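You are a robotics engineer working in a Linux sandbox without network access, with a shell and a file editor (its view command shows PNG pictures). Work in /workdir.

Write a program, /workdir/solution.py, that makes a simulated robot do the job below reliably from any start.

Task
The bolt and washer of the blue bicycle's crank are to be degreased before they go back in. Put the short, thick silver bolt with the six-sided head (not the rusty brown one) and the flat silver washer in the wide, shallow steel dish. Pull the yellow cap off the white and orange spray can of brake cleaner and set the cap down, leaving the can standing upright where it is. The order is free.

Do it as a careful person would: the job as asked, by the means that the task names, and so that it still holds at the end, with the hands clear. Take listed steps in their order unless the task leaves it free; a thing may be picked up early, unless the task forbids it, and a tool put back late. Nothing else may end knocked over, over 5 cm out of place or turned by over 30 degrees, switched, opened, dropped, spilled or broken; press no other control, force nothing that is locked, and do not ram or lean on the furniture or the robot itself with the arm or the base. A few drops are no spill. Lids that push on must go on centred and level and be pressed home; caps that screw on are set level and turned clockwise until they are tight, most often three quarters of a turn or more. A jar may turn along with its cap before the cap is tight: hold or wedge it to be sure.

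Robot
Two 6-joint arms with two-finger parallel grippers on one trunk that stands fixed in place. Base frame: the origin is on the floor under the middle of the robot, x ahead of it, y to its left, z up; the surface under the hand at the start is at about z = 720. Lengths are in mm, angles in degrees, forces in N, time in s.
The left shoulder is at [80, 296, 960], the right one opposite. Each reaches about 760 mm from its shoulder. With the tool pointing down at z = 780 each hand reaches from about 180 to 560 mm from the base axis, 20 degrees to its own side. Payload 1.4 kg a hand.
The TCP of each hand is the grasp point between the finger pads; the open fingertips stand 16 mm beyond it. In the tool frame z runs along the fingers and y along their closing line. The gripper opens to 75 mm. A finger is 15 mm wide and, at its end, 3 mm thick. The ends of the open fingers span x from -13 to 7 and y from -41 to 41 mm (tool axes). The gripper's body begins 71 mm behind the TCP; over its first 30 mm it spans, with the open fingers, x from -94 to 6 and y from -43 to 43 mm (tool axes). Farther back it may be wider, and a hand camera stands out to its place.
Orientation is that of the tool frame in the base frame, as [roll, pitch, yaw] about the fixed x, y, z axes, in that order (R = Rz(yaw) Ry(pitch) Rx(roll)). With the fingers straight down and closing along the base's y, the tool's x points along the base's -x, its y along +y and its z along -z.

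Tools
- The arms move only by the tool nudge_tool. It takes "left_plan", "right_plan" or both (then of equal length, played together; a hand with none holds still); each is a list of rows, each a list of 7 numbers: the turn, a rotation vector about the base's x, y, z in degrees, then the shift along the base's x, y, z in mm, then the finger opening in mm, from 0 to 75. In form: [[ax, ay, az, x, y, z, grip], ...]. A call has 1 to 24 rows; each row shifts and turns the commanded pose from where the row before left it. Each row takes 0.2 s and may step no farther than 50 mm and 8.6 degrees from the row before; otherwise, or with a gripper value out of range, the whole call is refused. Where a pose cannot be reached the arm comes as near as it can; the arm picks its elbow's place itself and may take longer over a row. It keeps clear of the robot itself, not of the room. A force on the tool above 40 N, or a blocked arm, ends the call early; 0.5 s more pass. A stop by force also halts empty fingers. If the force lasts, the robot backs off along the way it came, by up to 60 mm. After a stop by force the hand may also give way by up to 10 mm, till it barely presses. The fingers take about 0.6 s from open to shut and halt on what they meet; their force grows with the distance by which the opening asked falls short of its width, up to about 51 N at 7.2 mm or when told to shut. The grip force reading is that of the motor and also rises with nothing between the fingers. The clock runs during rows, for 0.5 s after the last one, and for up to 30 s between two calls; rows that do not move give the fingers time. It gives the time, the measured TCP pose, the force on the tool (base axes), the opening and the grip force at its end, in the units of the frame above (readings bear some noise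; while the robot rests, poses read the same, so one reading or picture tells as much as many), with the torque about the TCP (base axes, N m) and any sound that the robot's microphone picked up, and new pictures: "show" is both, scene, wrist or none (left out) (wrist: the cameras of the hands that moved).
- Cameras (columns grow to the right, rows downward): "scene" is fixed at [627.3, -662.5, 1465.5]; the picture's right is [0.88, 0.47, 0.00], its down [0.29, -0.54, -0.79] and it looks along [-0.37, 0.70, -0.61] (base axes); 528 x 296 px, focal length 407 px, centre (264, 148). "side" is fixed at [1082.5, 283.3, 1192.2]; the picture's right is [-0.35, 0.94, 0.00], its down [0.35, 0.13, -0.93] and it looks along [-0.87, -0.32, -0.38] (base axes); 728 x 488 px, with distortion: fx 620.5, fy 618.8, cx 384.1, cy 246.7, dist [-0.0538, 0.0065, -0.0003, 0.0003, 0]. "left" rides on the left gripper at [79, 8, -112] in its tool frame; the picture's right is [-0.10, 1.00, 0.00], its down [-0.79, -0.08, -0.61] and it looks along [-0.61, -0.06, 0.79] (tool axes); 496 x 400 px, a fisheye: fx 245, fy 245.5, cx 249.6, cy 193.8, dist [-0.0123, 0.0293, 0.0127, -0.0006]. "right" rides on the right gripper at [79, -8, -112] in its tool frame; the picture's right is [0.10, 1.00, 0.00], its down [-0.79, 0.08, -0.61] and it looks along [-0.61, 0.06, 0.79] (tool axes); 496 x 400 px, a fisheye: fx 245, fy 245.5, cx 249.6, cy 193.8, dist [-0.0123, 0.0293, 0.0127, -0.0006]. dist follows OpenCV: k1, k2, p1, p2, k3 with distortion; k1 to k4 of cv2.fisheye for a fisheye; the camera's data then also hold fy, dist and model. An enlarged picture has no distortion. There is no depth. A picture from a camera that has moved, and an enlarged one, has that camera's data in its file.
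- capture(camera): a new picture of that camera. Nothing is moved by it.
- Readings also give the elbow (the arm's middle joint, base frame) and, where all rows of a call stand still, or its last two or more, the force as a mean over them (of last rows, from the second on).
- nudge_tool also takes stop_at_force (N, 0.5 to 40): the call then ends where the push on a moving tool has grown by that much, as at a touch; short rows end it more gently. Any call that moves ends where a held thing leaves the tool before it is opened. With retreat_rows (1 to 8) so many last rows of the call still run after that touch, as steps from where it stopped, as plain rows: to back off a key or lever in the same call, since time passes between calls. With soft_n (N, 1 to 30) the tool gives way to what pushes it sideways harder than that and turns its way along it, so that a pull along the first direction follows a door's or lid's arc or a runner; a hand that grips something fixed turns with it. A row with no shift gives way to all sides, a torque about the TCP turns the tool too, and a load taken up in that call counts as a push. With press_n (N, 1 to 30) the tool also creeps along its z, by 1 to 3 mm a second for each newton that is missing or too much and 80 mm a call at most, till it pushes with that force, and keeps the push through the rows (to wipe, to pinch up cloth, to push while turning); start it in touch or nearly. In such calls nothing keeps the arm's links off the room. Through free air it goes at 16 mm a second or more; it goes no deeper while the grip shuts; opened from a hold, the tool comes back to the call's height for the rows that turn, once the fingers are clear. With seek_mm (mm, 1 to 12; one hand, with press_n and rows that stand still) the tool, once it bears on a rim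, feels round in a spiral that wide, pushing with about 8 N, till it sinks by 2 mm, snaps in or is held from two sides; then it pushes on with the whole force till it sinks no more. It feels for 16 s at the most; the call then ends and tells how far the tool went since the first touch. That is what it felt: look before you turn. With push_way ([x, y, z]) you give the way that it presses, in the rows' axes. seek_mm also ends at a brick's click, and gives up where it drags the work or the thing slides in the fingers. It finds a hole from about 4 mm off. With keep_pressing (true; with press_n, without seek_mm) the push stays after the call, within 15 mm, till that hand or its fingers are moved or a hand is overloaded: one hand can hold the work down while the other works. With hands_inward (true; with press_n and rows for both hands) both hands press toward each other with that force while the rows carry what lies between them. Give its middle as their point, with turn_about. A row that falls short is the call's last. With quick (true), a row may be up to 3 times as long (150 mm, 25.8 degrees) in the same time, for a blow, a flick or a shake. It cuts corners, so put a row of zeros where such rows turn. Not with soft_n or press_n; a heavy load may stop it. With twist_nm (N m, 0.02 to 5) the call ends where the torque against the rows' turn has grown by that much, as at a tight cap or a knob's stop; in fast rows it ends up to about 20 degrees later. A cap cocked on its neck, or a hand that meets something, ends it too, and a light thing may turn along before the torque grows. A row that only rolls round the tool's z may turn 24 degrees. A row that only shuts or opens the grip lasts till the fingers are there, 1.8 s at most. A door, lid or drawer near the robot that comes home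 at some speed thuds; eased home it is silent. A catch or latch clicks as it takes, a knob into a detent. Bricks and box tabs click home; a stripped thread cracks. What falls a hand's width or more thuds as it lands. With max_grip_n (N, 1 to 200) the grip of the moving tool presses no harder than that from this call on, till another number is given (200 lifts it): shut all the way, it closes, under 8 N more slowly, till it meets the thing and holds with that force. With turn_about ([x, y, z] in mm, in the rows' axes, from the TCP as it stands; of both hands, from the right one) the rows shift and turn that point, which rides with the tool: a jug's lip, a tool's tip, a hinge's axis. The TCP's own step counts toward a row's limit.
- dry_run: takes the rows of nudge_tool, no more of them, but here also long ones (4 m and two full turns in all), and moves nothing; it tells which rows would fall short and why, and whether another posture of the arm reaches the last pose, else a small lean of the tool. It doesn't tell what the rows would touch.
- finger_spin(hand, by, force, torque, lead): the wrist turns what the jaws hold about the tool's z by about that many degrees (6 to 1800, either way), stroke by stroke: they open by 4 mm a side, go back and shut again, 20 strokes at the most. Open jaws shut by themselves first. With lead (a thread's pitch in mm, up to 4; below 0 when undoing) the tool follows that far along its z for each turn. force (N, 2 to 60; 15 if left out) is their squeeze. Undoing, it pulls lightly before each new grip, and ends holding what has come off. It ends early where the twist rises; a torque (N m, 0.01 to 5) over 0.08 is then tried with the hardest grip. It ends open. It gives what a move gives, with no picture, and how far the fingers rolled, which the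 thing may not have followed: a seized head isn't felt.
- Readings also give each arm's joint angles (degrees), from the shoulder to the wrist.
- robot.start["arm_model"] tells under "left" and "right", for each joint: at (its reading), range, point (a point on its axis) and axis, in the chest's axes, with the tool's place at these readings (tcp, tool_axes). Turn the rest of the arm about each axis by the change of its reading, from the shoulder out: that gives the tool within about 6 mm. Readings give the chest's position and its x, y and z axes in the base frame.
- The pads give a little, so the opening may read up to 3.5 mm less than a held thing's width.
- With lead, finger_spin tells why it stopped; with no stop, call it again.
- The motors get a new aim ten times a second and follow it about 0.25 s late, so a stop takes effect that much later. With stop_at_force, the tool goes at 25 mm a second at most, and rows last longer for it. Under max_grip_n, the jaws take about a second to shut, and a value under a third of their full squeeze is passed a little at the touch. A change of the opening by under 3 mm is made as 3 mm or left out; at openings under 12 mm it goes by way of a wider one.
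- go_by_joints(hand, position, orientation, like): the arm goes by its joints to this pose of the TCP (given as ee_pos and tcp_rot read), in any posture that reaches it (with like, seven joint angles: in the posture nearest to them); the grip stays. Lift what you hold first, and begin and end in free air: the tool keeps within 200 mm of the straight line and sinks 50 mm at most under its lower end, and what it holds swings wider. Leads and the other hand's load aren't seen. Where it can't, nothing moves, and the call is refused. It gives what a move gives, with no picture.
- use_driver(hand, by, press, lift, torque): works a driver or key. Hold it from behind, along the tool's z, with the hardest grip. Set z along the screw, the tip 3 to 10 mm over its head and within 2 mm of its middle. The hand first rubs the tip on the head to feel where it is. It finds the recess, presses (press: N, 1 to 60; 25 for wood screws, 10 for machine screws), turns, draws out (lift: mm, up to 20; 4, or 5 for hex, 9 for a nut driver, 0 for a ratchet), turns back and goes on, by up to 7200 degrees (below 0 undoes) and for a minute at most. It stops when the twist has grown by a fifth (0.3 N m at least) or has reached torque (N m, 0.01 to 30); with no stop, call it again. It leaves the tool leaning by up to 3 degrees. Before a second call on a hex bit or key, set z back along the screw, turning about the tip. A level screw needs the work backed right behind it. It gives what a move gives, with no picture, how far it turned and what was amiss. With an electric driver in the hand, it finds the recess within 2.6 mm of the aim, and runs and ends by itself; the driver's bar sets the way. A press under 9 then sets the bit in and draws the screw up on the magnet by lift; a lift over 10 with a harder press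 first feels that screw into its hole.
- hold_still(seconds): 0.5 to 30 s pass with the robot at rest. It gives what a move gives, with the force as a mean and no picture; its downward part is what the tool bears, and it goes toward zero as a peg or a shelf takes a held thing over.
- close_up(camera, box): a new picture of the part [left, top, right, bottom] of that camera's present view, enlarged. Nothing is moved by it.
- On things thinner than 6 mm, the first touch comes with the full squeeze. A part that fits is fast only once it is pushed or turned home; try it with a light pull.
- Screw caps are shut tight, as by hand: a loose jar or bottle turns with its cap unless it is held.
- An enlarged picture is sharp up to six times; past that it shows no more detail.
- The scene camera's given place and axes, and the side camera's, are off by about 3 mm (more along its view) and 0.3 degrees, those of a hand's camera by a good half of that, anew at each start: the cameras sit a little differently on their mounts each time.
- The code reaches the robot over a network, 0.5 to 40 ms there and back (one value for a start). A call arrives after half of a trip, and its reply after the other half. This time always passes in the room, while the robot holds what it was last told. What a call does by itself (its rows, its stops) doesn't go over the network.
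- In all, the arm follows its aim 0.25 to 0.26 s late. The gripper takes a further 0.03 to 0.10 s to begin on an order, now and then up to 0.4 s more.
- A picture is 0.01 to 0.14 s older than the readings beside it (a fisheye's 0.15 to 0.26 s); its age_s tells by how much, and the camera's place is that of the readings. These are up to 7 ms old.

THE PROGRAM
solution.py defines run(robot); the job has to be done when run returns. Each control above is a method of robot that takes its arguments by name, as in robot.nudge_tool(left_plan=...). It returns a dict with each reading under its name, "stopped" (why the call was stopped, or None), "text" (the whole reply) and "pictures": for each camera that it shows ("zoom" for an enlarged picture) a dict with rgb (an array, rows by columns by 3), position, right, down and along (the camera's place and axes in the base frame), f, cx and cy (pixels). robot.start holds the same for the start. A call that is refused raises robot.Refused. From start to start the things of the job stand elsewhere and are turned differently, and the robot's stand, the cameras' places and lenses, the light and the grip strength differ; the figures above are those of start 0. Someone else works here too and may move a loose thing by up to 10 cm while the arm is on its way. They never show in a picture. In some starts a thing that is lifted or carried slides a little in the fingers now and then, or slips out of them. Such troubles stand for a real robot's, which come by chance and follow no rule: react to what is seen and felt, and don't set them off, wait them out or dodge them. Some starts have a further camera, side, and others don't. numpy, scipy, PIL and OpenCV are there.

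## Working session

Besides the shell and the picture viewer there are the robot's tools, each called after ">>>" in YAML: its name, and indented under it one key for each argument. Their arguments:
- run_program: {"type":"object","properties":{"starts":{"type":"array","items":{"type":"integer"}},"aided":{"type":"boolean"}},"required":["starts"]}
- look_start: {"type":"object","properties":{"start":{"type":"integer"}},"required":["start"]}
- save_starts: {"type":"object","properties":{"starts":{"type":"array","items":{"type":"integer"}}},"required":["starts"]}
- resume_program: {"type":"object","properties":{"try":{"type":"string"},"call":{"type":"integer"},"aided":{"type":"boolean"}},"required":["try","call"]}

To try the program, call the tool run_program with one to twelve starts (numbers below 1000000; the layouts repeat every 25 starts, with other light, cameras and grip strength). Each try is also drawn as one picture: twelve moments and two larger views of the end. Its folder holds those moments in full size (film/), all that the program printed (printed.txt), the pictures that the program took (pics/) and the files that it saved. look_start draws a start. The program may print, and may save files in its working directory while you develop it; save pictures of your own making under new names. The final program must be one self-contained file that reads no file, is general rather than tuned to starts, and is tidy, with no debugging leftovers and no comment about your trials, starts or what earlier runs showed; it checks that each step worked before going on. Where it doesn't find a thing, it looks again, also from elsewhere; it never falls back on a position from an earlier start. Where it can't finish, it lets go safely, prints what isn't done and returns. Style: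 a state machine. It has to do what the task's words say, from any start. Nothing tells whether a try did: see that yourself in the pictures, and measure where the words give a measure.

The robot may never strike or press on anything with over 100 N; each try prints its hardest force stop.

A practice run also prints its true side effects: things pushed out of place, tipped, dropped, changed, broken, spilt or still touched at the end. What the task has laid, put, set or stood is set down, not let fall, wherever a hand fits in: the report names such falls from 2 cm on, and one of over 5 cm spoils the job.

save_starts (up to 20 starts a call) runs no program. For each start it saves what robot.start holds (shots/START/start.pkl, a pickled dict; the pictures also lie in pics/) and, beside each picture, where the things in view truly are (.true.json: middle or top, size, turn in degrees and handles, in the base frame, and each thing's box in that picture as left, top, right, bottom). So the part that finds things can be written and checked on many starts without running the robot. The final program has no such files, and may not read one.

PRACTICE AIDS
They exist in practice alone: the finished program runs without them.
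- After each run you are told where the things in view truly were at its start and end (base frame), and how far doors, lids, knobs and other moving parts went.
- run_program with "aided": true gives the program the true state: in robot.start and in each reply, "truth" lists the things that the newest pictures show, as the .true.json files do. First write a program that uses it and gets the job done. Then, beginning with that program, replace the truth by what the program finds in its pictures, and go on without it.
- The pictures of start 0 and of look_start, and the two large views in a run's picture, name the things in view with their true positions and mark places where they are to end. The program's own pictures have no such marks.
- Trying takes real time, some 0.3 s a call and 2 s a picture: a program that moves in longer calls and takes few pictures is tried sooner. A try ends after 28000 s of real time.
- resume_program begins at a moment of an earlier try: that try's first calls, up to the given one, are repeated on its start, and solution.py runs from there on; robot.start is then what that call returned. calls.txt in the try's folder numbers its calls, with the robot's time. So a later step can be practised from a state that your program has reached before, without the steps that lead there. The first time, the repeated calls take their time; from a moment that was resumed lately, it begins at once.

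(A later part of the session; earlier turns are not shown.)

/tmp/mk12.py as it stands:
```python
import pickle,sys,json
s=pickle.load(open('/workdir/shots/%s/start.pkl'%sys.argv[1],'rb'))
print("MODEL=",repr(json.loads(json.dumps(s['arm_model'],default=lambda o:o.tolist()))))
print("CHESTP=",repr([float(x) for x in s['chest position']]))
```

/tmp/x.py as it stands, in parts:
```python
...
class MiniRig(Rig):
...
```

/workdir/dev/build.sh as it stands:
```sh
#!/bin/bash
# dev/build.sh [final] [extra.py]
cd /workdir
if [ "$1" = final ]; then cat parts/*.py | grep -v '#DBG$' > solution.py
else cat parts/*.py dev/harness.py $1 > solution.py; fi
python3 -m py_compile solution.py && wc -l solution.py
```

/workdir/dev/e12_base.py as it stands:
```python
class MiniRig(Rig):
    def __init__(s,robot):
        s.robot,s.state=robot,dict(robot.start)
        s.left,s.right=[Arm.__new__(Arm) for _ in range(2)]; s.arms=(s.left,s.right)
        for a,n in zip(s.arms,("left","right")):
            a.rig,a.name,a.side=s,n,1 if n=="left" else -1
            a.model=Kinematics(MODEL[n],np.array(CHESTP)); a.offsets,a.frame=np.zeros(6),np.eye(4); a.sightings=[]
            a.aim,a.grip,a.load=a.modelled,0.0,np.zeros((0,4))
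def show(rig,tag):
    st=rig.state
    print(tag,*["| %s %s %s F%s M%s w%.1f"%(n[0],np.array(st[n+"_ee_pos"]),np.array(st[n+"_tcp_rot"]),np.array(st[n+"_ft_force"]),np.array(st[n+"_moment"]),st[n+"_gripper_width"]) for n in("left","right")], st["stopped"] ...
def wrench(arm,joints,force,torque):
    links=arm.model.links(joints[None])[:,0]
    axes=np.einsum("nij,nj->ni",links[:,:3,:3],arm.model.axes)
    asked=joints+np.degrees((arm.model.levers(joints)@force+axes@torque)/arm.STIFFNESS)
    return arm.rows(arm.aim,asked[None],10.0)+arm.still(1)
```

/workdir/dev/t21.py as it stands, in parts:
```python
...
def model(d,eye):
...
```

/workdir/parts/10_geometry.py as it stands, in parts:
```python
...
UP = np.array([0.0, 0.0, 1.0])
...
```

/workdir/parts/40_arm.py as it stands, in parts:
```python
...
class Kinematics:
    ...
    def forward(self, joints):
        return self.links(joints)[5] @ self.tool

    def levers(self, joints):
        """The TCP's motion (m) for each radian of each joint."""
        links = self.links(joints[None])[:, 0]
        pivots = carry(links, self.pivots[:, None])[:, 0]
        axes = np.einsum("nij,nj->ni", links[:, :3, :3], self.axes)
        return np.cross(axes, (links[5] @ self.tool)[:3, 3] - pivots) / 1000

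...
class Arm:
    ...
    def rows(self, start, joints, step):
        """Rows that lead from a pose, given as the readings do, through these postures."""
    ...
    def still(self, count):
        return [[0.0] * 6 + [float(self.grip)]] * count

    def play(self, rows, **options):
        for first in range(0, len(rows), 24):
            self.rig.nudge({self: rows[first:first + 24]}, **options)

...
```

```bash
cd /workdir && cat dev/pinchstat.py | head -30; python3 dev/pinchstat.py washer runs/016* runs/019* runs/022* runs/025* | cut -c1-150; cat runs/023_start{30,5,55}/exp.txt | grep "tilt [34]0" | cut -c1-140 | sort -k2,2n -k4,4n
```

```text
import re,glob,sys,numpy as np
np.set_printoptions(suppress=True,precision=1,linewidth=200)
arr=lambda s:np.array(s.replace(',',' ').split(),float)
for f in sorted(sum((glob.glob('runs/%s_*/trace.txt'%r) for r in sys.argv[2:]),[])):
    L=open(f).read().splitlines(); opts=[]; state=None; name=None
    for i,l in enumerate(L):
        if 'STATE' in l:
            state=l.split()[-1]
            if state=='plan_pick': opts=[]
        m=re.search(r'option (\w+) (\S+) \[(.*?)\]',l)
        if m and state=='plan_pick': opts.append((float(m[2]),m[1],arr(m[3])))
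        m=re.search(r'(sight|seek) (\w+) <',l)
        if m and m[1]=='sight': name=m[2]
        m=re.search(r'\] down \[(.*?)\]',l)
        if m and state=='pinch':
            _,arm,st=max(opts,key=lambda o:o[0]); d=arr(m[1]); h=np.radians(st[3])
            w=re.search(r' w (\S+)',L[i+1])[1]
            kind='washer' if st[2]<738.5 and (name=='washer' or st[2]<737.5) else name
            if kind==sys.argv[1]:
                mt=[x for x in L if 'mount '+arm in x]
                nxt=[re.search(r' w (\S+)',x)[1] for x in L[i+2:i+12] if 'nudge '+arm in x][:3]
                print(f.split('/')[1],l.split()[0],arm,st[:5],'ahead %.1f aside %.1f up %.1f'%(d[0]*np.cos(h)+d[1]*np.sin(h),-d[0]*np.sin(h)+d[1]*np.cos(h),d[2]),'dtilt %.1f lean %.1f'%(d[4],d[5]),'w',w,nxt,mt[0].split(arm)[1] if mt else '')
tilt 30 off -4.0 at  555: ahead -4.4 side -0.1 z -0.5 | seen ahead -3.5 z -0.5 dtilt  0.6 | shut -4.2 w  0.0 | moved  11.1   2.2
tilt 30 off -4.0 at  575: ahead -5.3 side -1.2 z -1.4 | seen ahead -4.3 z -0.9 dtilt  0.5 | shut -4.3 w 17.8 17.8 | moved  10.1  -3.2
tilt 30 off -4.0 at  579: ahead -2.7 side  0.8 z -0.2 | seen ahead  0.7 z  0.1 dtilt -1.4 | shut  0.5 w 17.8 17.8 | moved   0.5  -0.3
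tilt 30 off -2.0 at  571: ahead -2.7 side  1.5 z  0.0 | seen ahead -2.4 z  0.0 dtilt -1.0 | shut -2.6 w 17.8 17.8 | moved   3.2  -1.1
tilt 30 off -2.0 at  584: ahead -3.8 side -0.8 z -1.6 | seen ahead -1.4 z -0.8 dtilt  0.2 | shut -1.5 w 17.8 17.8 | moved  -1.0   0.5
tilt 30 off -2.0 at  585: ahead -3.4 side -1.0 z -1.2 | seen ahead -2.3 z -0.5 dtilt -0.5 | shut -2.5 w 17.9 17.9 | moved   1.4  -0.0
tilt 30 off  0.0 at  576: ahead -1.0 side -0.5 z -0.9 | seen ahead -0.1 z -0.9 dtilt  0.4 | shut -0.2 w 17.8 17.8 | moved   3.4  -1.5
tilt 30 off  0.0 at  583: ahead -2.1 side -0.9 z -0.9 | seen ahead -0.3 z -0.6 dtilt -0.9 | shut -0.5 w 17.9 17.9 | moved   2.3   0.1
tilt 30 off  2.0 at  575: ahead  2.0 side  1.1 z -0.2 | seen ahead  3.1 z -0.0 dtilt -0.7 | shut  3.4 w 17.8 17.8 | moved  -5.5  -0.6
tilt 30 off  2.0 at  581: ahead  2.2 side -0.2 z -1.3 | seen ahead  2.8 z -0.6 dtilt  0.0 | shut  2.2 w 17.9 17.9 | moved  -0.8   1.9
tilt 30 off  2.0 at  581: ahead -0.3 side -1.2 z -1.2 | seen ahead  1.2 z -0.9 dtilt -0.5 | shut  1.1 w 17.8 17.8 | moved  -1.5  -2.1
tilt 30 off  4.0 at  575: ahead  3.2 side -0.1 z -0.9 | seen ahead  3.9 z -0.1 dtilt  0.1 | shut  3.9 w 17.9 17.9 | moved  -4.7   0.3
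tilt 30 off  4.0 at  580: ahead  4.3 side -1.8 z -1.4 | seen ahead  5.5 z -0.9 dtilt  0.8 | shut  5.4 w 17.8 17.8 | moved  -5.5  -4.1
tilt 30 off  4.0 at  582: ahead  2.6 side  0.3 z -0.8 | seen ahead  2.6 z -0.5 dtilt -0.6 | shut  2.3 w 17.9 17.9 | moved  -3.7   0.5
tilt 30 off  6.0 at  580: ahead  4.8 side -0.4 z -0.2 | seen ahead  5.2 z -0.1 dtilt  0.1 | shut  5.5 w  0.0 | moved -21.8  -2.3
tilt 30 off  6.0 at  581: ahead  4.4 side -1.0 z -1.1 | seen ahead  4.0 z -0.9 dtilt -0.3 | shut  3.7 w 17.8 17.8 | moved  -6.2  -0.2
tilt 30 off  6.0 at  584: ahead  8.4 side -0.3 z -0.8 | seen ahead  6.9 z -0.5 dtilt -0.4 | shut  6.9 w 17.9 17.9 | moved  -9.9  -1.8
tilt 40 off -4.0 at  558: ahead -4.8 side  1.5 z -0.6 | seen ahead -4.0 z -0.0 dtilt  0.5 | shut -4.1 w 17.9 17.9 | moved   9.8   1.0
tilt 40 off -4.0 at  568: ahead -5.2 side -1.4 z -1.1 | seen ahead -5.2 z -1.1 dtilt  0.0 | shut -6.2 w  0.0 | moved  17.2  -0.6
tilt 40 off -4.0 at  583: ahead -4.5 side  0.1 z -0.7 | seen ahead -3.8 z -0.5 dtilt  0.9 | shut -3.7 w 17.8 17.8 | moved   6.9  -2.1
tilt 40 off -2.0 at  582: ahead -9.6 side -1.6 z  7.0 | seen ahead -11.9 z  8.8 dtilt -1.4 | shut -12.1 w  0.0 | moved   1.4  -0.0
tilt 40 off  0.0 at  580: ahead  0.7 side -2.2 z -0.8 | seen ahead  0.9 z -0.2 dtilt -0.1 | shut  0.7 w 17.9 17.9 | moved  -0.6   0.1
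tilt 40 off  0.0 at  583: ahead -0.6 side -1.8 z -0.7 | seen ahead  0.2 z -0.4 dtilt  0.1 | shut -0.0 w 17.8 17.8 | moved  -0.0  -4.2
tilt 40 off  2.0 at  574: ahead  0.8 side -2.6 z -0.8 | seen ahead  0.6 z -0.3 dtilt -0.2 | shut  0.4 w 17.8 17.8 | moved   1.1  -2.2
tilt 40 off  2.0 at  579: ahead  1.8 side -0.9 z -0.7 | seen ahead  3.1 z  0.1 dtilt  0.7 | shut  3.0 w 17.6 17.6 | moved  -4.0   0.2
tilt 40 off  2.0 at  582: ahead  3.3 side  1.4 z -0.5 | seen ahead  2.7 z  0.0 dtilt  0.3 | shut  2.4 w 17.9 17.9 | moved  -3.1  -0.9
tilt 40 off  4.0 at  581: ahead -4.2 side  1.3 z 11.0 | seen ahead -9.5 z  8.4 dtilt -1.7 | shut -11.8 w  0.0 | moved   1.3  -0.0
tilt 40 off  4.0 at  582: ahead  3.7 side  0.3 z  1.9 | seen ahead  8.5 z  0.0 dtilt -0.0 | shut  8.1 w  0.0 | moved -11.4  -2.5
tilt 40 off  6.0 at  583: ahead  7.4 side  0.6 z -0.5 | seen ahead  8.7 z -0.1 dtilt  1.1 | shut  8.4 w  0.0 | moved -10.2   1.5
tilt 40 off  6.0 at  589: ahead  4.8 side -2.1 z -0.7 | seen ahead  5.4 z -0.4 dtilt  0.5 | shut  5.5 w 17.8 17.8 | moved  -8.3   1.3
tilt 40 off  6.0 at  594: ahead  5.5 side -1.0 z -0.4 | seen ahead  5.5 z -0.2 dtilt -0.2 | shut  5.2 w  0.0 | moved -40.2   2.3
```

```bash
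cd /workdir && python3 dev/pinchstat.py washer 016 019 022 025 | cut -c1-170 | sed 's/_start/_/'
```

```text
016_10 [106 left [432.2  71.3 736.9 -31.6  10. ] ahead -1.6 aside -0.3 up -1.9 dtilt -0.7 lean -0.1 w 18.00 ['18.00', '18.00']  [ 0.52  0.41 -0.56]
016_19 [127 left [563.1  54.6 737.1 -26.   30. ] ahead 1.9 aside -0.0 up -0.4 dtilt 0.6 lean -0.1 w 0.00 ['0.00', '0.00', '38.10']  [-0.4   1.96  0.88]
016_19 [761 right [544.5  69.7 735.9  87.8  45. ] ahead 3.3 aside -2.8 up -0.6 dtilt 1.8 lean -0.7 w 0.00 ['0.00', '0.00', '37.70']  [ 0.31  0.   -0.81]
016_2 [111 left [413.4  37.3 736.9 -36.6  10. ] ahead -1.2 aside 0.4 up -2.1 dtilt 0.1 lean -0.0 w 17.90 ['17.90', '17.90']  [-2.   -1.27  0.88]
016_23 [111 left [453.8 140.9 736.9 -22.   10. ] ahead -0.2 aside -0.1 up -0.8 dtilt -0.0 lean -0.1 w 18.20 ['18.20', '18.20']  [ 0.05  1.54 -3.73]
016_5 [115 left [576.6  42.  736.8 -16.4  35. ] ahead 0.4 aside -0.1 up -1.0 dtilt 0.4 lean 0.1 w 17.80 ['17.80', '17.80']  [-2.33  0.15  2.75]
016_8 [110 left [405.  138.7 737.1  15.   15. ] ahead -0.7 aside 0.5 up -0.9 dtilt -0.4 lean -0.1 w 17.80 ['17.80', '17.80']  [ 1.8   0.5  -2.71]
019_1 [114 left [298.5 187.8 736.9 -25.2  10. ] ahead -2.1 aside -0.2 up -1.3 dtilt -0.9 lean -0.1 w 17.90 ['17.90', '17.90', '26.90']  [-3.17  1.63  3.14]
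019_1 [223 left [352.3 205.1 737.3   1.9  20. ] ahead -0.5 aside 0.7 up -0.9 dtilt -0.1 lean -0.0 w 17.90 ['17.90', '17.90']  [-3.17  1.63  3.14]
019_19 [129 left [565.4  53.5 737.1 -26.   30. ] ahead -2.1 aside 0.8 up -0.8 dtilt -1.1 lean 0.1 w 18.00 ['18.00', '18.00', '26.90']  [-0.36  1.94  0.8 ]
019_21 [112 left [351.7  -7.7 736.9 -66.4  10. ] ahead -2.4 aside -0.9 up -1.0 dtilt -1.1 lean -0.1 w 17.90 ['17.90', '17.90', '27.00']  [ 0.08 -0.07 -0.49]
019_23 [109 left [457.3 139.9 736.9 -22.   10. ] ahead -1.4 aside 0.1 up -0.2 dtilt -0.3 lean 0.1 w 17.90 ['17.90', '17.90']  [ 0.05  1.54 -3.73]
019_5 [115 left [579.4  40.5 736.8 -16.5  35. ] ahead -1.0 aside 1.6 up -1.1 dtilt 0.5 lean -0.1 w 1.40 ['1.40', '1.40', '38.50']  [-2.33  0.23  2.67]
019_9 [112 left [242.6 160.6 736.9 -37.3  10. ] ahead -3.6 aside -5.5 up 67.4 dtilt -0.5 lean -0.2 w 0.00 ['0.00', '0.00', '38.10']  [ 0.96  1.16 -0.81]
019_9 [201 left [243.  161.  736.9 -37.2  10. ] ahead 5.9 aside 14.2 up 71.3 dtilt 0.5 lean -0.3 w 0.00 ['0.00', '0.00', '38.10']  [ 0.96  1.16 -0.81]
019_9 [290 left [242.2 161.4 736.9 -37.2  10. ] ahead 0.0 aside 1.1 up 71.9 dtilt 0.6 lean -0.4 w 0.00 ['0.00', '0.00', '38.10']  [ 0.96  1.16 -0.81]
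019_9 [377 left [242.6 162.2 736.9 -37.   10. ] ahead 2.4 aside 5.5 up 71.9 dtilt -0.2 lean 0.1 w 0.00 ['0.00', '0.00', '38.10']  [ 0.96  1.16 -0.81]
019_9 [466 left [243.  160.6 736.9 -37.3  10. ] ahead 2.2 aside 2.3 up 72.1 dtilt 0.7 lean -0.2 w 0.00 ['0.00', '0.00', '38.10']  [ 0.96  1.16 -0.81]
019_9 [559 left [242.6 161.  736.9 -37.2  10. ] ahead 4.0 aside 1.1 up 71.9 dtilt 0.0 lean -0.1 w 0.00 ['0.00', '0.00', '38.10']  [ 0.96  1.16 -0.81]
019_9 [654 left [242.6 160.6 736.9 -37.3  10. ] ahead 13.6 aside 6.7 up 72.1 dtilt 0.3 lean 0.0 w 0.00 ['0.00', '0.00', '38.10']  [ 0.96  1.16 -0.81]
022_1 [114 left [298.  187.4 736.5 -35.2   5. ] ahead 0.7 aside 0.5 up -1.4 dtilt 0.2 lean 0.0 w 17.90 ['17.90', '17.90', '26.90']  [-3.17  1.63  3.14]
022_1 [217 left [340.4 214.4 736.9   2.9  10. ] ahead -2.1 aside 0.9 up -1.0 dtilt -0.6 lean -0.0 w 18.00 ['18.00', '18.00']  [-3.17  1.63  3.14]
022_16 [111 left [240.2 146.1 736.  -70.2   0. ] ahead 2.1 aside -0.5 up 0.2 dtilt 1.0 lean 0.2 w 17.80 ['17.80', '17.80']  [0.35 0.15 1.98]
022_19 [116 left [565.8  53.9 737.1 -25.9  30. ] ahead 0.9 aside 0.7 up -0.8 dtilt -0.2 lean 0.1 w 0.00 ['0.00', '0.00', '38.10']  [-0.4   1.96  0.88]
022_19 [222 left [546.1  63.1 737.2  14.   25. ] ahead -1.4 aside 0.1 up -0.0 dtilt -0.0 lean -0.1 w 17.70 ['17.70', '17.70', '26.90']  [-0.4   1.96  0.88]
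022_19 [329 left [ 523.8  122.6  736.5 -100.7    5. ] ahead 1.4 aside -0.4 up -0.7 dtilt -0.4 lean -0.4 w 18.00 ['18.00', '18.00']  [-0.4   1.96  0.88]
022_21 [111 right [352.1  -3.9 737.1  65.3  15. ] ahead -1.0 aside 0.6 up -0.7 dtilt -0.0 lean -0.3 w 17.90 ['17.90', '17.90', '27.00']  [ 3.21 -0.24 -1.88]
022_5 [114 left [580.2  40.1 736.8 -16.5  35. ] ahead -1.7 aside 0.7 up -1.0 dtilt -0.1 lean 0.2 w 17.60 ['17.80', '17.60', '26.60']  [-2.33  0.23  2.67]
022_5 [219 left [543.3 102.4 737.3 -52.1  20. ] ahead 0.7 aside 1.7 up -1.7 dtilt 1.0 lean 0.3 w 0.00 ['0.00', '0.00', '38.00']  [-2.33  0.23  2.67]
022_9 [118 left [241.4 160.  736.  -77.2   0. ] ahead -1.4 aside -1.9 up -0.8 dtilt -1.0 lean -0.8 w 17.80 ['17.80', '27.00', '27.00']  [ 0.96  1.19 -0.89]
022_9 [222 left [239.6 163.9 737.2 -87.   25. ] ahead -1.0 aside 0.4 up -1.2 dtilt -0.2 lean -0.1 w 17.80 ['17.80', '17.80']  [ 0.96  1.19 -0.89]
025_16 [112 left [239.7 145.3 736.  -70.5   0. ] ahead 0.3 aside 0.1 up -0.1 dtilt 0.4 lean 0.0 w 18.20 ['17.80', '17.80']  [0.35 0.15 1.98]
025_19 [110 left [564.6  54.5 737.1 -25.9  30. ] ahead 0.3 aside 1.3 up -0.5 dtilt -0.4 lean 0.1 w 0.00 ['0.00', '0.00', '37.70']  [-0.31  1.97  0.72]
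025_19 [212 left [528.6  55.1 737.2 -57.6  25. ] ahead -1.1 aside 1.3 up -0.8 dtilt -0.4 lean 0.1 w 20.70 ['20.70', '20.70']  [-0.31  1.97  0.72]
025_21 [117 left [351.6  -6.9 736.9 -66.4  10. ] ahead -1.5 aside -1.6 up -0.6 dtilt -1.0 lean -0.0 w 17.90 ['17.90', '17.90']  [ 0.08 -0.07 -0.49]
025_30 [130 left [577.   41.3 736.8 -16.5  35. ] ahead 1.8 aside -0.1 up -0.3 dtilt 0.2 lean -0.0 w 0.00 ['0.00', '0.00', '38.10']  [-1.86 -0.53 -0.89]
025_30 [234 left [558.7  42.6 736.8 -57.5  35. ] ahead 1.7 aside 1.8 up -0.1 dtilt 1.0 lean 0.2 w 0.00 ['0.00', '0.00', '38.10']  [-1.86 -0.53 -0.89]
025_30 [336 left [539.9  67.9 736.8  24.4  35. ] ahead 0.7 aside 0.6 up 0.0 dtilt -0.2 lean 0.2 w 17.80 ['17.80', '17.80']  [-1.86 -0.53 -0.89]
025_5 [119 left [578.6  40.9 736.8 -16.5  35. ] ahead -1.3 aside 0.2 up -1.1 dtilt -0.2 lean 0.1 w 17.80 ['17.80', '17.80']  [-2.38  0.2   2.75]
025_7 [111 left [394.2  18.4 736.9 -50.1  10. ] ahead 0.2 aside -0.2 up -1.4 dtilt 0.7 lean 0.1 w 17.90 ['17.90', '17.90']  [-0.06 -1.54  0.8 ]
```

```bash
cd /workdir && for s in 19 30 44 69; do echo == $s; cat runs/023_start$s/exp.txt | grep "^tilt" | awk '{print}' | sed -E 's/tilt +([0-9]+) off +\S+ at +([0-9]+): ahead +(\S+) side +(\S+) z +(\S+) \| seen ahead +(\S+).* w +([0-9.]+).*moved +(\S+).*/\3 t\1 seen \6 w \7 mv \8/' | sort -n | awk '{printf "%s %s %s(%s)  ", $1,$2,($6>5?"ok":"MISS"),$8} END{print ""}'; done
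```

```text
== 19
-7.3 t22 MISS(6.6)  -5.9 t30 MISS(3.4)  -4.5 t40 MISS(18.0)  -1.7 t40 ok(3.7)  -1.2 t22 ok(1.2)  -0.4 t30 ok(2.3)  -0.3 t30 ok(2.8)  -0.2 t40 ok(0.7)  0.5 t40 MISS(20.3)  1.1 t30 ok(-1.3)  3.2 t22 ok(-2.3)  4.8 t30 ok(-4.7)  4.8 t40 MISS(-15.4)  5.4 t30 MISS(-12.2)  5.8 t22 ok(-5.6)  5.8 t40 ok(-4.7)  
== 30
-4.8 t40 ok(9.8)  -2.7 t30 ok(3.2)  -2.7 t30 ok(0.5)  2.0 t30 ok(-5.5)  3.2 t30 ok(-4.7)  3.3 t40 ok(-3.1)  3.7 t40 MISS(-11.4)  4.8 t30 MISS(-21.8)  7.4 t40 MISS(-10.2)  
== 44
-5.6 t40 MISS(10.9)  -4.3 t30 MISS(2.9)  -3.6 t22 ok(6.1)  -3.1 t22 MISS(18.5)  -3.0 t30 MISS(10.8)  -2.1 t30 MISS(10.4)  -2.1 t40 ok(4.9)  -0.2 t40 ok(0.9)  1.2 t22 ok(-1.2)  1.3 t30 ok(-6.8)  1.4 t22 ok(-0.2)  2.9 t30 ok(-3.9)  3.0 t40 ok(-0.3)  3.8 t22 ok(-3.0)  5.3 t40 MISS(-44.3)  6.0 t40 MISS(-29.8)  7.2 t30 MISS(-6.2)  8.1 t22 MISS(-5.9)  
== 69
-6.5 t30 MISS(3.7)  -5.9 t22 MISS(2.8)  -5.3 t30 MISS(18.0)  -4.3 t40 ok(6.8)  -2.4 t40 ok(4.4)  -0.3 t40 ok(-2.6)  1.0 t22 ok(-1.2)  1.2 t40 ok(-3.2)  2.3 t30 ok(-6.0)  2.8 t30 MISS(-27.2)  6.1 t30 ok(-2.6)  7.0 t40 MISS(-7.1)  
```

```bash
cd /workdir && python3 /tmp/mk12.py 30 > dev/model30.py; python3 /tmp/mk12.py 19 > dev/model19.py
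cat > dev/e14.py <<'EOF'
def MAIN(robot):
    rig=MiniRig(robot); arm=rig.left; arm.grip=38.0
    arm.aim=arm.modelled
    def sh(tag):
        st=rig.state; print(tag,np.array(st["left_ee_pos"]),np.array(st["left_ft_force"]),st["left_gripper_width"],st["left_grasp_force"],st["stopped"] or "")
    sh("start")
    if DOWN: arm.play(arm.rows(arm.model.forward((arm.joints+np.degrees(arm.model.levers(arm.joints)@(-3*UP)/arm.STIFFNESS))[None])[0],(arm.joints+np.degrees(arm.model.levers(arm.joints)@(-DOWN*UP)/arm.STIFFNESS))[None],10.)+arm.still(1)); sh("down")
    for g,n,o in STEPS:
        arm.grip=g; arm.play(arm.still(n),**o); sh("grip %s"%g)
EOF
(cat dev/model30.py dev/e12_base.py; echo 'DOWN=7; STEPS=[(0.0,3,{})]'; cat dev/e14.py) > /tmp/x.py; dev/build.sh /tmp/x.py
```

```text
1851 solution.py
```

>>> resume_program:
  try: "025_start30"
  call: 130

```text
start 30: the program ran to its end; ended at 111 s after 2 calls; force stops 0; side effects: none; picture: runs/028_start30/film.png
truly, at the start (base frame, mm): crank bolt middle [458.0, -184.0, 732.0], turned -148.0 degrees; parts dish middle [482.0, 191.0, 741.0], turned -72.0 degrees; 22 mm washer middle [579.0, 36.0, 721.0], turned 146.0 degrees; brake cleaner can middle [674.0, -36.0, 801.0], turned -158.0 degrees; lid middle [674.0, -36.0, 873.0], turned -158.0 degrees
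truly, at the end (base frame, mm): crank bolt middle [458.0, -184.0, 732.0], turned -148.0 degrees; parts dish middle [482.0, 191.0, 741.0], turned -72.0 degrees; 22 mm washer middle [562.0, 32.0, 721.0], turned 158.0 degrees; brake cleaner can middle [674.0, -36.0, 801.0], turned -158.0 degrees; screwdriver middle [758.0, 110.0, 728.0], turned -152.0 degrees; lid middle [674.0, -36.0, 873.0], turned -158.0 degrees; steel pin middle [779.0, -49.0, 723.0], turned -177.0 degrees; 10 mm spanner middle [830.0, 28.0, 723.0], turned 152.0 degrees; crank dust cap middle [842.0, -16.0, 724.0], turned -90.0 degrees; crank dust cap middle [850.0, 50.0, 724.0], turned -90.0 degrees; open tin middle [380.0, -590.0, 757.0], turned -90.0 degrees; pliers handle middle [727.0, -264.0, 725.0], turned to 0.0 degrees (shut 0.0, open 28.0); socket wrench middle [853.0, -122.0, 730.0], turned -168.0 degrees; black pliers middle [725.0, -275.0, 725.0], turned 10.0 degrees; offset ring spanner middle [935.0, 90.0, 726.0], turned -96.0 degrees; 15 mm spanner middle [846.0, 297.0, 724.0], turned 165.0 degrees
truly, parts that move: pliers handle turns from 0 (shut) to 28 (open) degrees: 0 at the start, 0 to 0 on the way, 0 at the end; pliers handle turns from 0 (shut) to 28 (open) degrees: 0 at the start, 0 to 0 on the way, 0 at the end; pliers handle turns from 0 (shut) to 28 (open) degrees: 0 at the start, 0 to 0 on the way, 0 at the end
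start [583.4  38.4 731.2] [ 3.  -2.8  3. ] 38.1 0.1 
down [582.3  38.6 730.3] [-0.7  1.6  6.9] 38.1 0.0 
grip 0.0 [581.5  38.3 730.2] [-2.2  1.9  7.7] 0.0 41.0 
calls 2, robot time 111, real 2, cpu 1
```

```bash
cd /workdir && cat > dev/e15.py <<'EOF'
def MAIN(robot):
    rig=MiniRig(robot); arm=rig.left; arm.grip=38.0
    def sh(tag):
        st=rig.state; print(tag,np.array(st["left_ee_pos"]),np.array(st["left_ft_force"]),st["left_gripper_width"],st["left_grasp_force"],st["stopped"] or "")
        pic=robot.close_up(camera="left",box=[180,170,330,320])["pictures"]["zoom"]["rgb"]; ims.append(cv2.resize(pic[...,2::-1],(400,400)))
    ims=[]; sh("start")
    for g in (27,23,19.5,16,12):
        arm.grip=g; arm.play(arm.still(3)); sh("grip %s"%g)
    cv2.imwrite("strip.png",np.vstack([np.hstack(ims[:3]),np.hstack(ims[3:])]))
EOF
(cat dev/model30.py dev/e12_base.py; cat dev/e15.py) > /tmp/x.py; dev/build.sh /tmp/x.py
```

```text
1850 solution.py
```

>>> resume_program:
  try: "025_start30"
  call: 130

```text
start 30: the program ran to its end; ended at 115 s after 11 calls; force stops 0; side effects: none; picture: runs/029_start30/film.png
truly, at the start (base frame, mm): crank bolt middle [458.0, -184.0, 732.0], turned -148.0 degrees; parts dish middle [482.0, 191.0, 741.0], turned -72.0 degrees; 22 mm washer middle [579.0, 36.0, 721.0], turned 146.0 degrees; brake cleaner can middle [674.0, -36.0, 801.0], turned -158.0 degrees; lid middle [674.0, -36.0, 873.0], turned -158.0 degrees
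truly, at the end (base frame, mm): crank bolt middle [458.0, -184.0, 732.0], turned -148.0 degrees; parts dish middle [482.0, 191.0, 741.0], turned -72.0 degrees; 22 mm washer middle [560.0, 34.0, 721.0], turned 136.0 degrees; brake cleaner can middle [674.0, -36.0, 801.0], turned -158.0 degrees; screwdriver middle [758.0, 110.0, 728.0], turned -152.0 degrees; lid middle [674.0, -36.0, 873.0], turned -158.0 degrees; steel pin middle [779.0, -49.0, 723.0], turned -177.0 degrees; 10 mm spanner middle [830.0, 28.0, 723.0], turned 152.0 degrees; crank dust cap middle [842.0, -16.0, 724.0], turned -90.0 degrees; crank dust cap middle [850.0, 50.0, 724.0], turned -90.0 degrees; open tin middle [380.0, -590.0, 757.0], turned -90.0 degrees; pliers handle middle [727.0, -264.0, 725.0], turned to 0.0 degrees (shut 0.0, open 28.0); socket wrench middle [853.0, -122.0, 730.0], turned -168.0 degrees; black pliers middle [725.0, -275.0, 725.0], turned 10.0 degrees; offset ring spanner middle [935.0, 90.0, 726.0], turned -96.0 degrees; 15 mm spanner middle [846.0, 297.0, 724.0], turned 165.0 degrees
truly, parts that move: pliers handle turns from 0 (shut) to 28 (open) degrees: 0 at the start, 0 to 0 on the way, 0 at the end
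start [583.4  38.4 731.2] [ 3.  -2.8  3. ] 38.1 0.1 
grip 27 [583.3  38.2 731.2] [ 3.2 -0.5  3.3] 27.2 1.3 
grip 23 [583.2  38.1 731.1] [ 2.8 -0.4  2.7] 23.4 0.6 
grip 19.5 [583.1  38.  731.2] [ 2.2 -0.7  2.7] 19.5 1.3 
grip 16 [583.2  38.1 731.1] [ 1.9 -1.1  4. ] 16.3 0.0 
grip 12 [583.1  38.  731.1] [ 1.  -1.1  2.2] 12.5 1.6 
calls 11, robot time 115, real 11, cpu 1
```

View /workdir/runs/029_start30/strip.png

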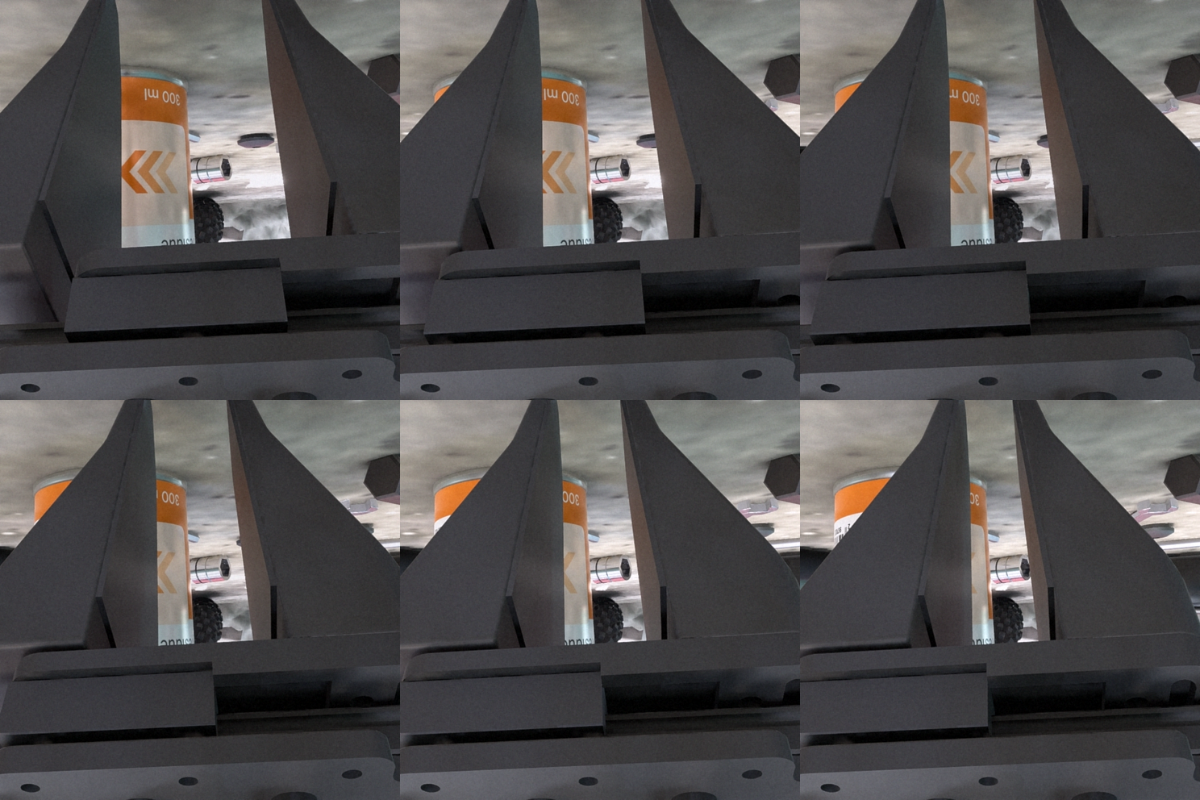

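```bash
cd /workdir && sed -i 's/box=\[180,170,330,320\]/box=[200,90,310,200]/' dev/e15.py; (cat dev/model30.py dev/e12_base.py; cat dev/e15.py) > /tmp/x.py; dev/build.sh /tmp/x.py
```

```text
1850 solution.py
```

>>> resume_program:
  try: "025_start30"
  call: 130

```text
start 30: the program ran to its end; ended at 115 s after 11 calls; force stops 0; side effects: none; picture: runs/030_start30/film.png
truly, at the start (base frame, mm): crank bolt middle [458.0, -184.0, 732.0], turned -148.0 degrees; parts dish middle [482.0, 191.0, 741.0], turned -72.0 degrees; 22 mm washer middle [579.0, 36.0, 721.0], turned 146.0 degrees; brake cleaner can middle [674.0, -36.0, 801.0], turned -158.0 degrees; lid middle [674.0, -36.0, 873.0], turned -158.0 degrees
truly, at the end (base frame, mm): crank bolt middle [458.0, -184.0, 732.0], turned -148.0 degrees; parts dish middle [482.0, 191.0, 741.0], turned -72.0 degrees; 22 mm washer middle [561.0, 34.0, 721.0], turned 136.0 degrees; brake cleaner can middle [674.0, -36.0, 801.0], turned -158.0 degrees; screwdriver middle [758.0, 110.0, 728.0], turned -152.0 degrees; lid middle [674.0, -36.0, 873.0], turned -158.0 degrees; steel pin middle [779.0, -49.0, 723.0], turned -177.0 degrees; 10 mm spanner middle [830.0, 28.0, 723.0], turned 152.0 degrees; crank dust cap middle [842.0, -16.0, 724.0], turned -90.0 degrees; crank dust cap middle [850.0, 50.0, 724.0], turned -90.0 degrees; open tin middle [380.0, -590.0, 757.0], turned -90.0 degrees; pliers handle middle [727.0, -264.0, 725.0], turned to 0.0 degrees (shut 0.0, open 28.0); socket wrench middle [853.0, -122.0, 730.0], turned -168.0 degrees; black pliers middle [725.0, -275.0, 725.0], turned 10.0 degrees; offset ring spanner middle [935.0, 90.0, 726.0], turned -96.0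 degrees; 15 mm spanner middle [846.0, 297.0, 724.0], turned 165.0 degrees
truly, parts that move: pliers handle turns from 0 (shut) to 28 (open) degrees: 0 at the start, 0 to 0 on the way, 0 at the end
start [583.4  38.4 731.2] [ 3.  -2.8  3. ] 38.1 0.1 
grip 27 [583.3  38.2 731.2] [ 3.2 -0.5  3.3] 27.2 1.3 
grip 23 [583.2  38.1 731.1] [ 2.8 -0.4  2.7] 23.4 0.6 
grip 19.5 [583.1  38.  731.2] [ 2.2 -0.7  2.7] 19.5 1.3 
grip 16 [583.2  38.1 731.1] [ 2.2 -1.3  4.2] 16.3 0.0 
grip 12 [583.   38.1 731.2] [ 1.3 -1.2  2.1] 12.5 1.2 
calls 11, robot time 115, real 12, cpu 0
```

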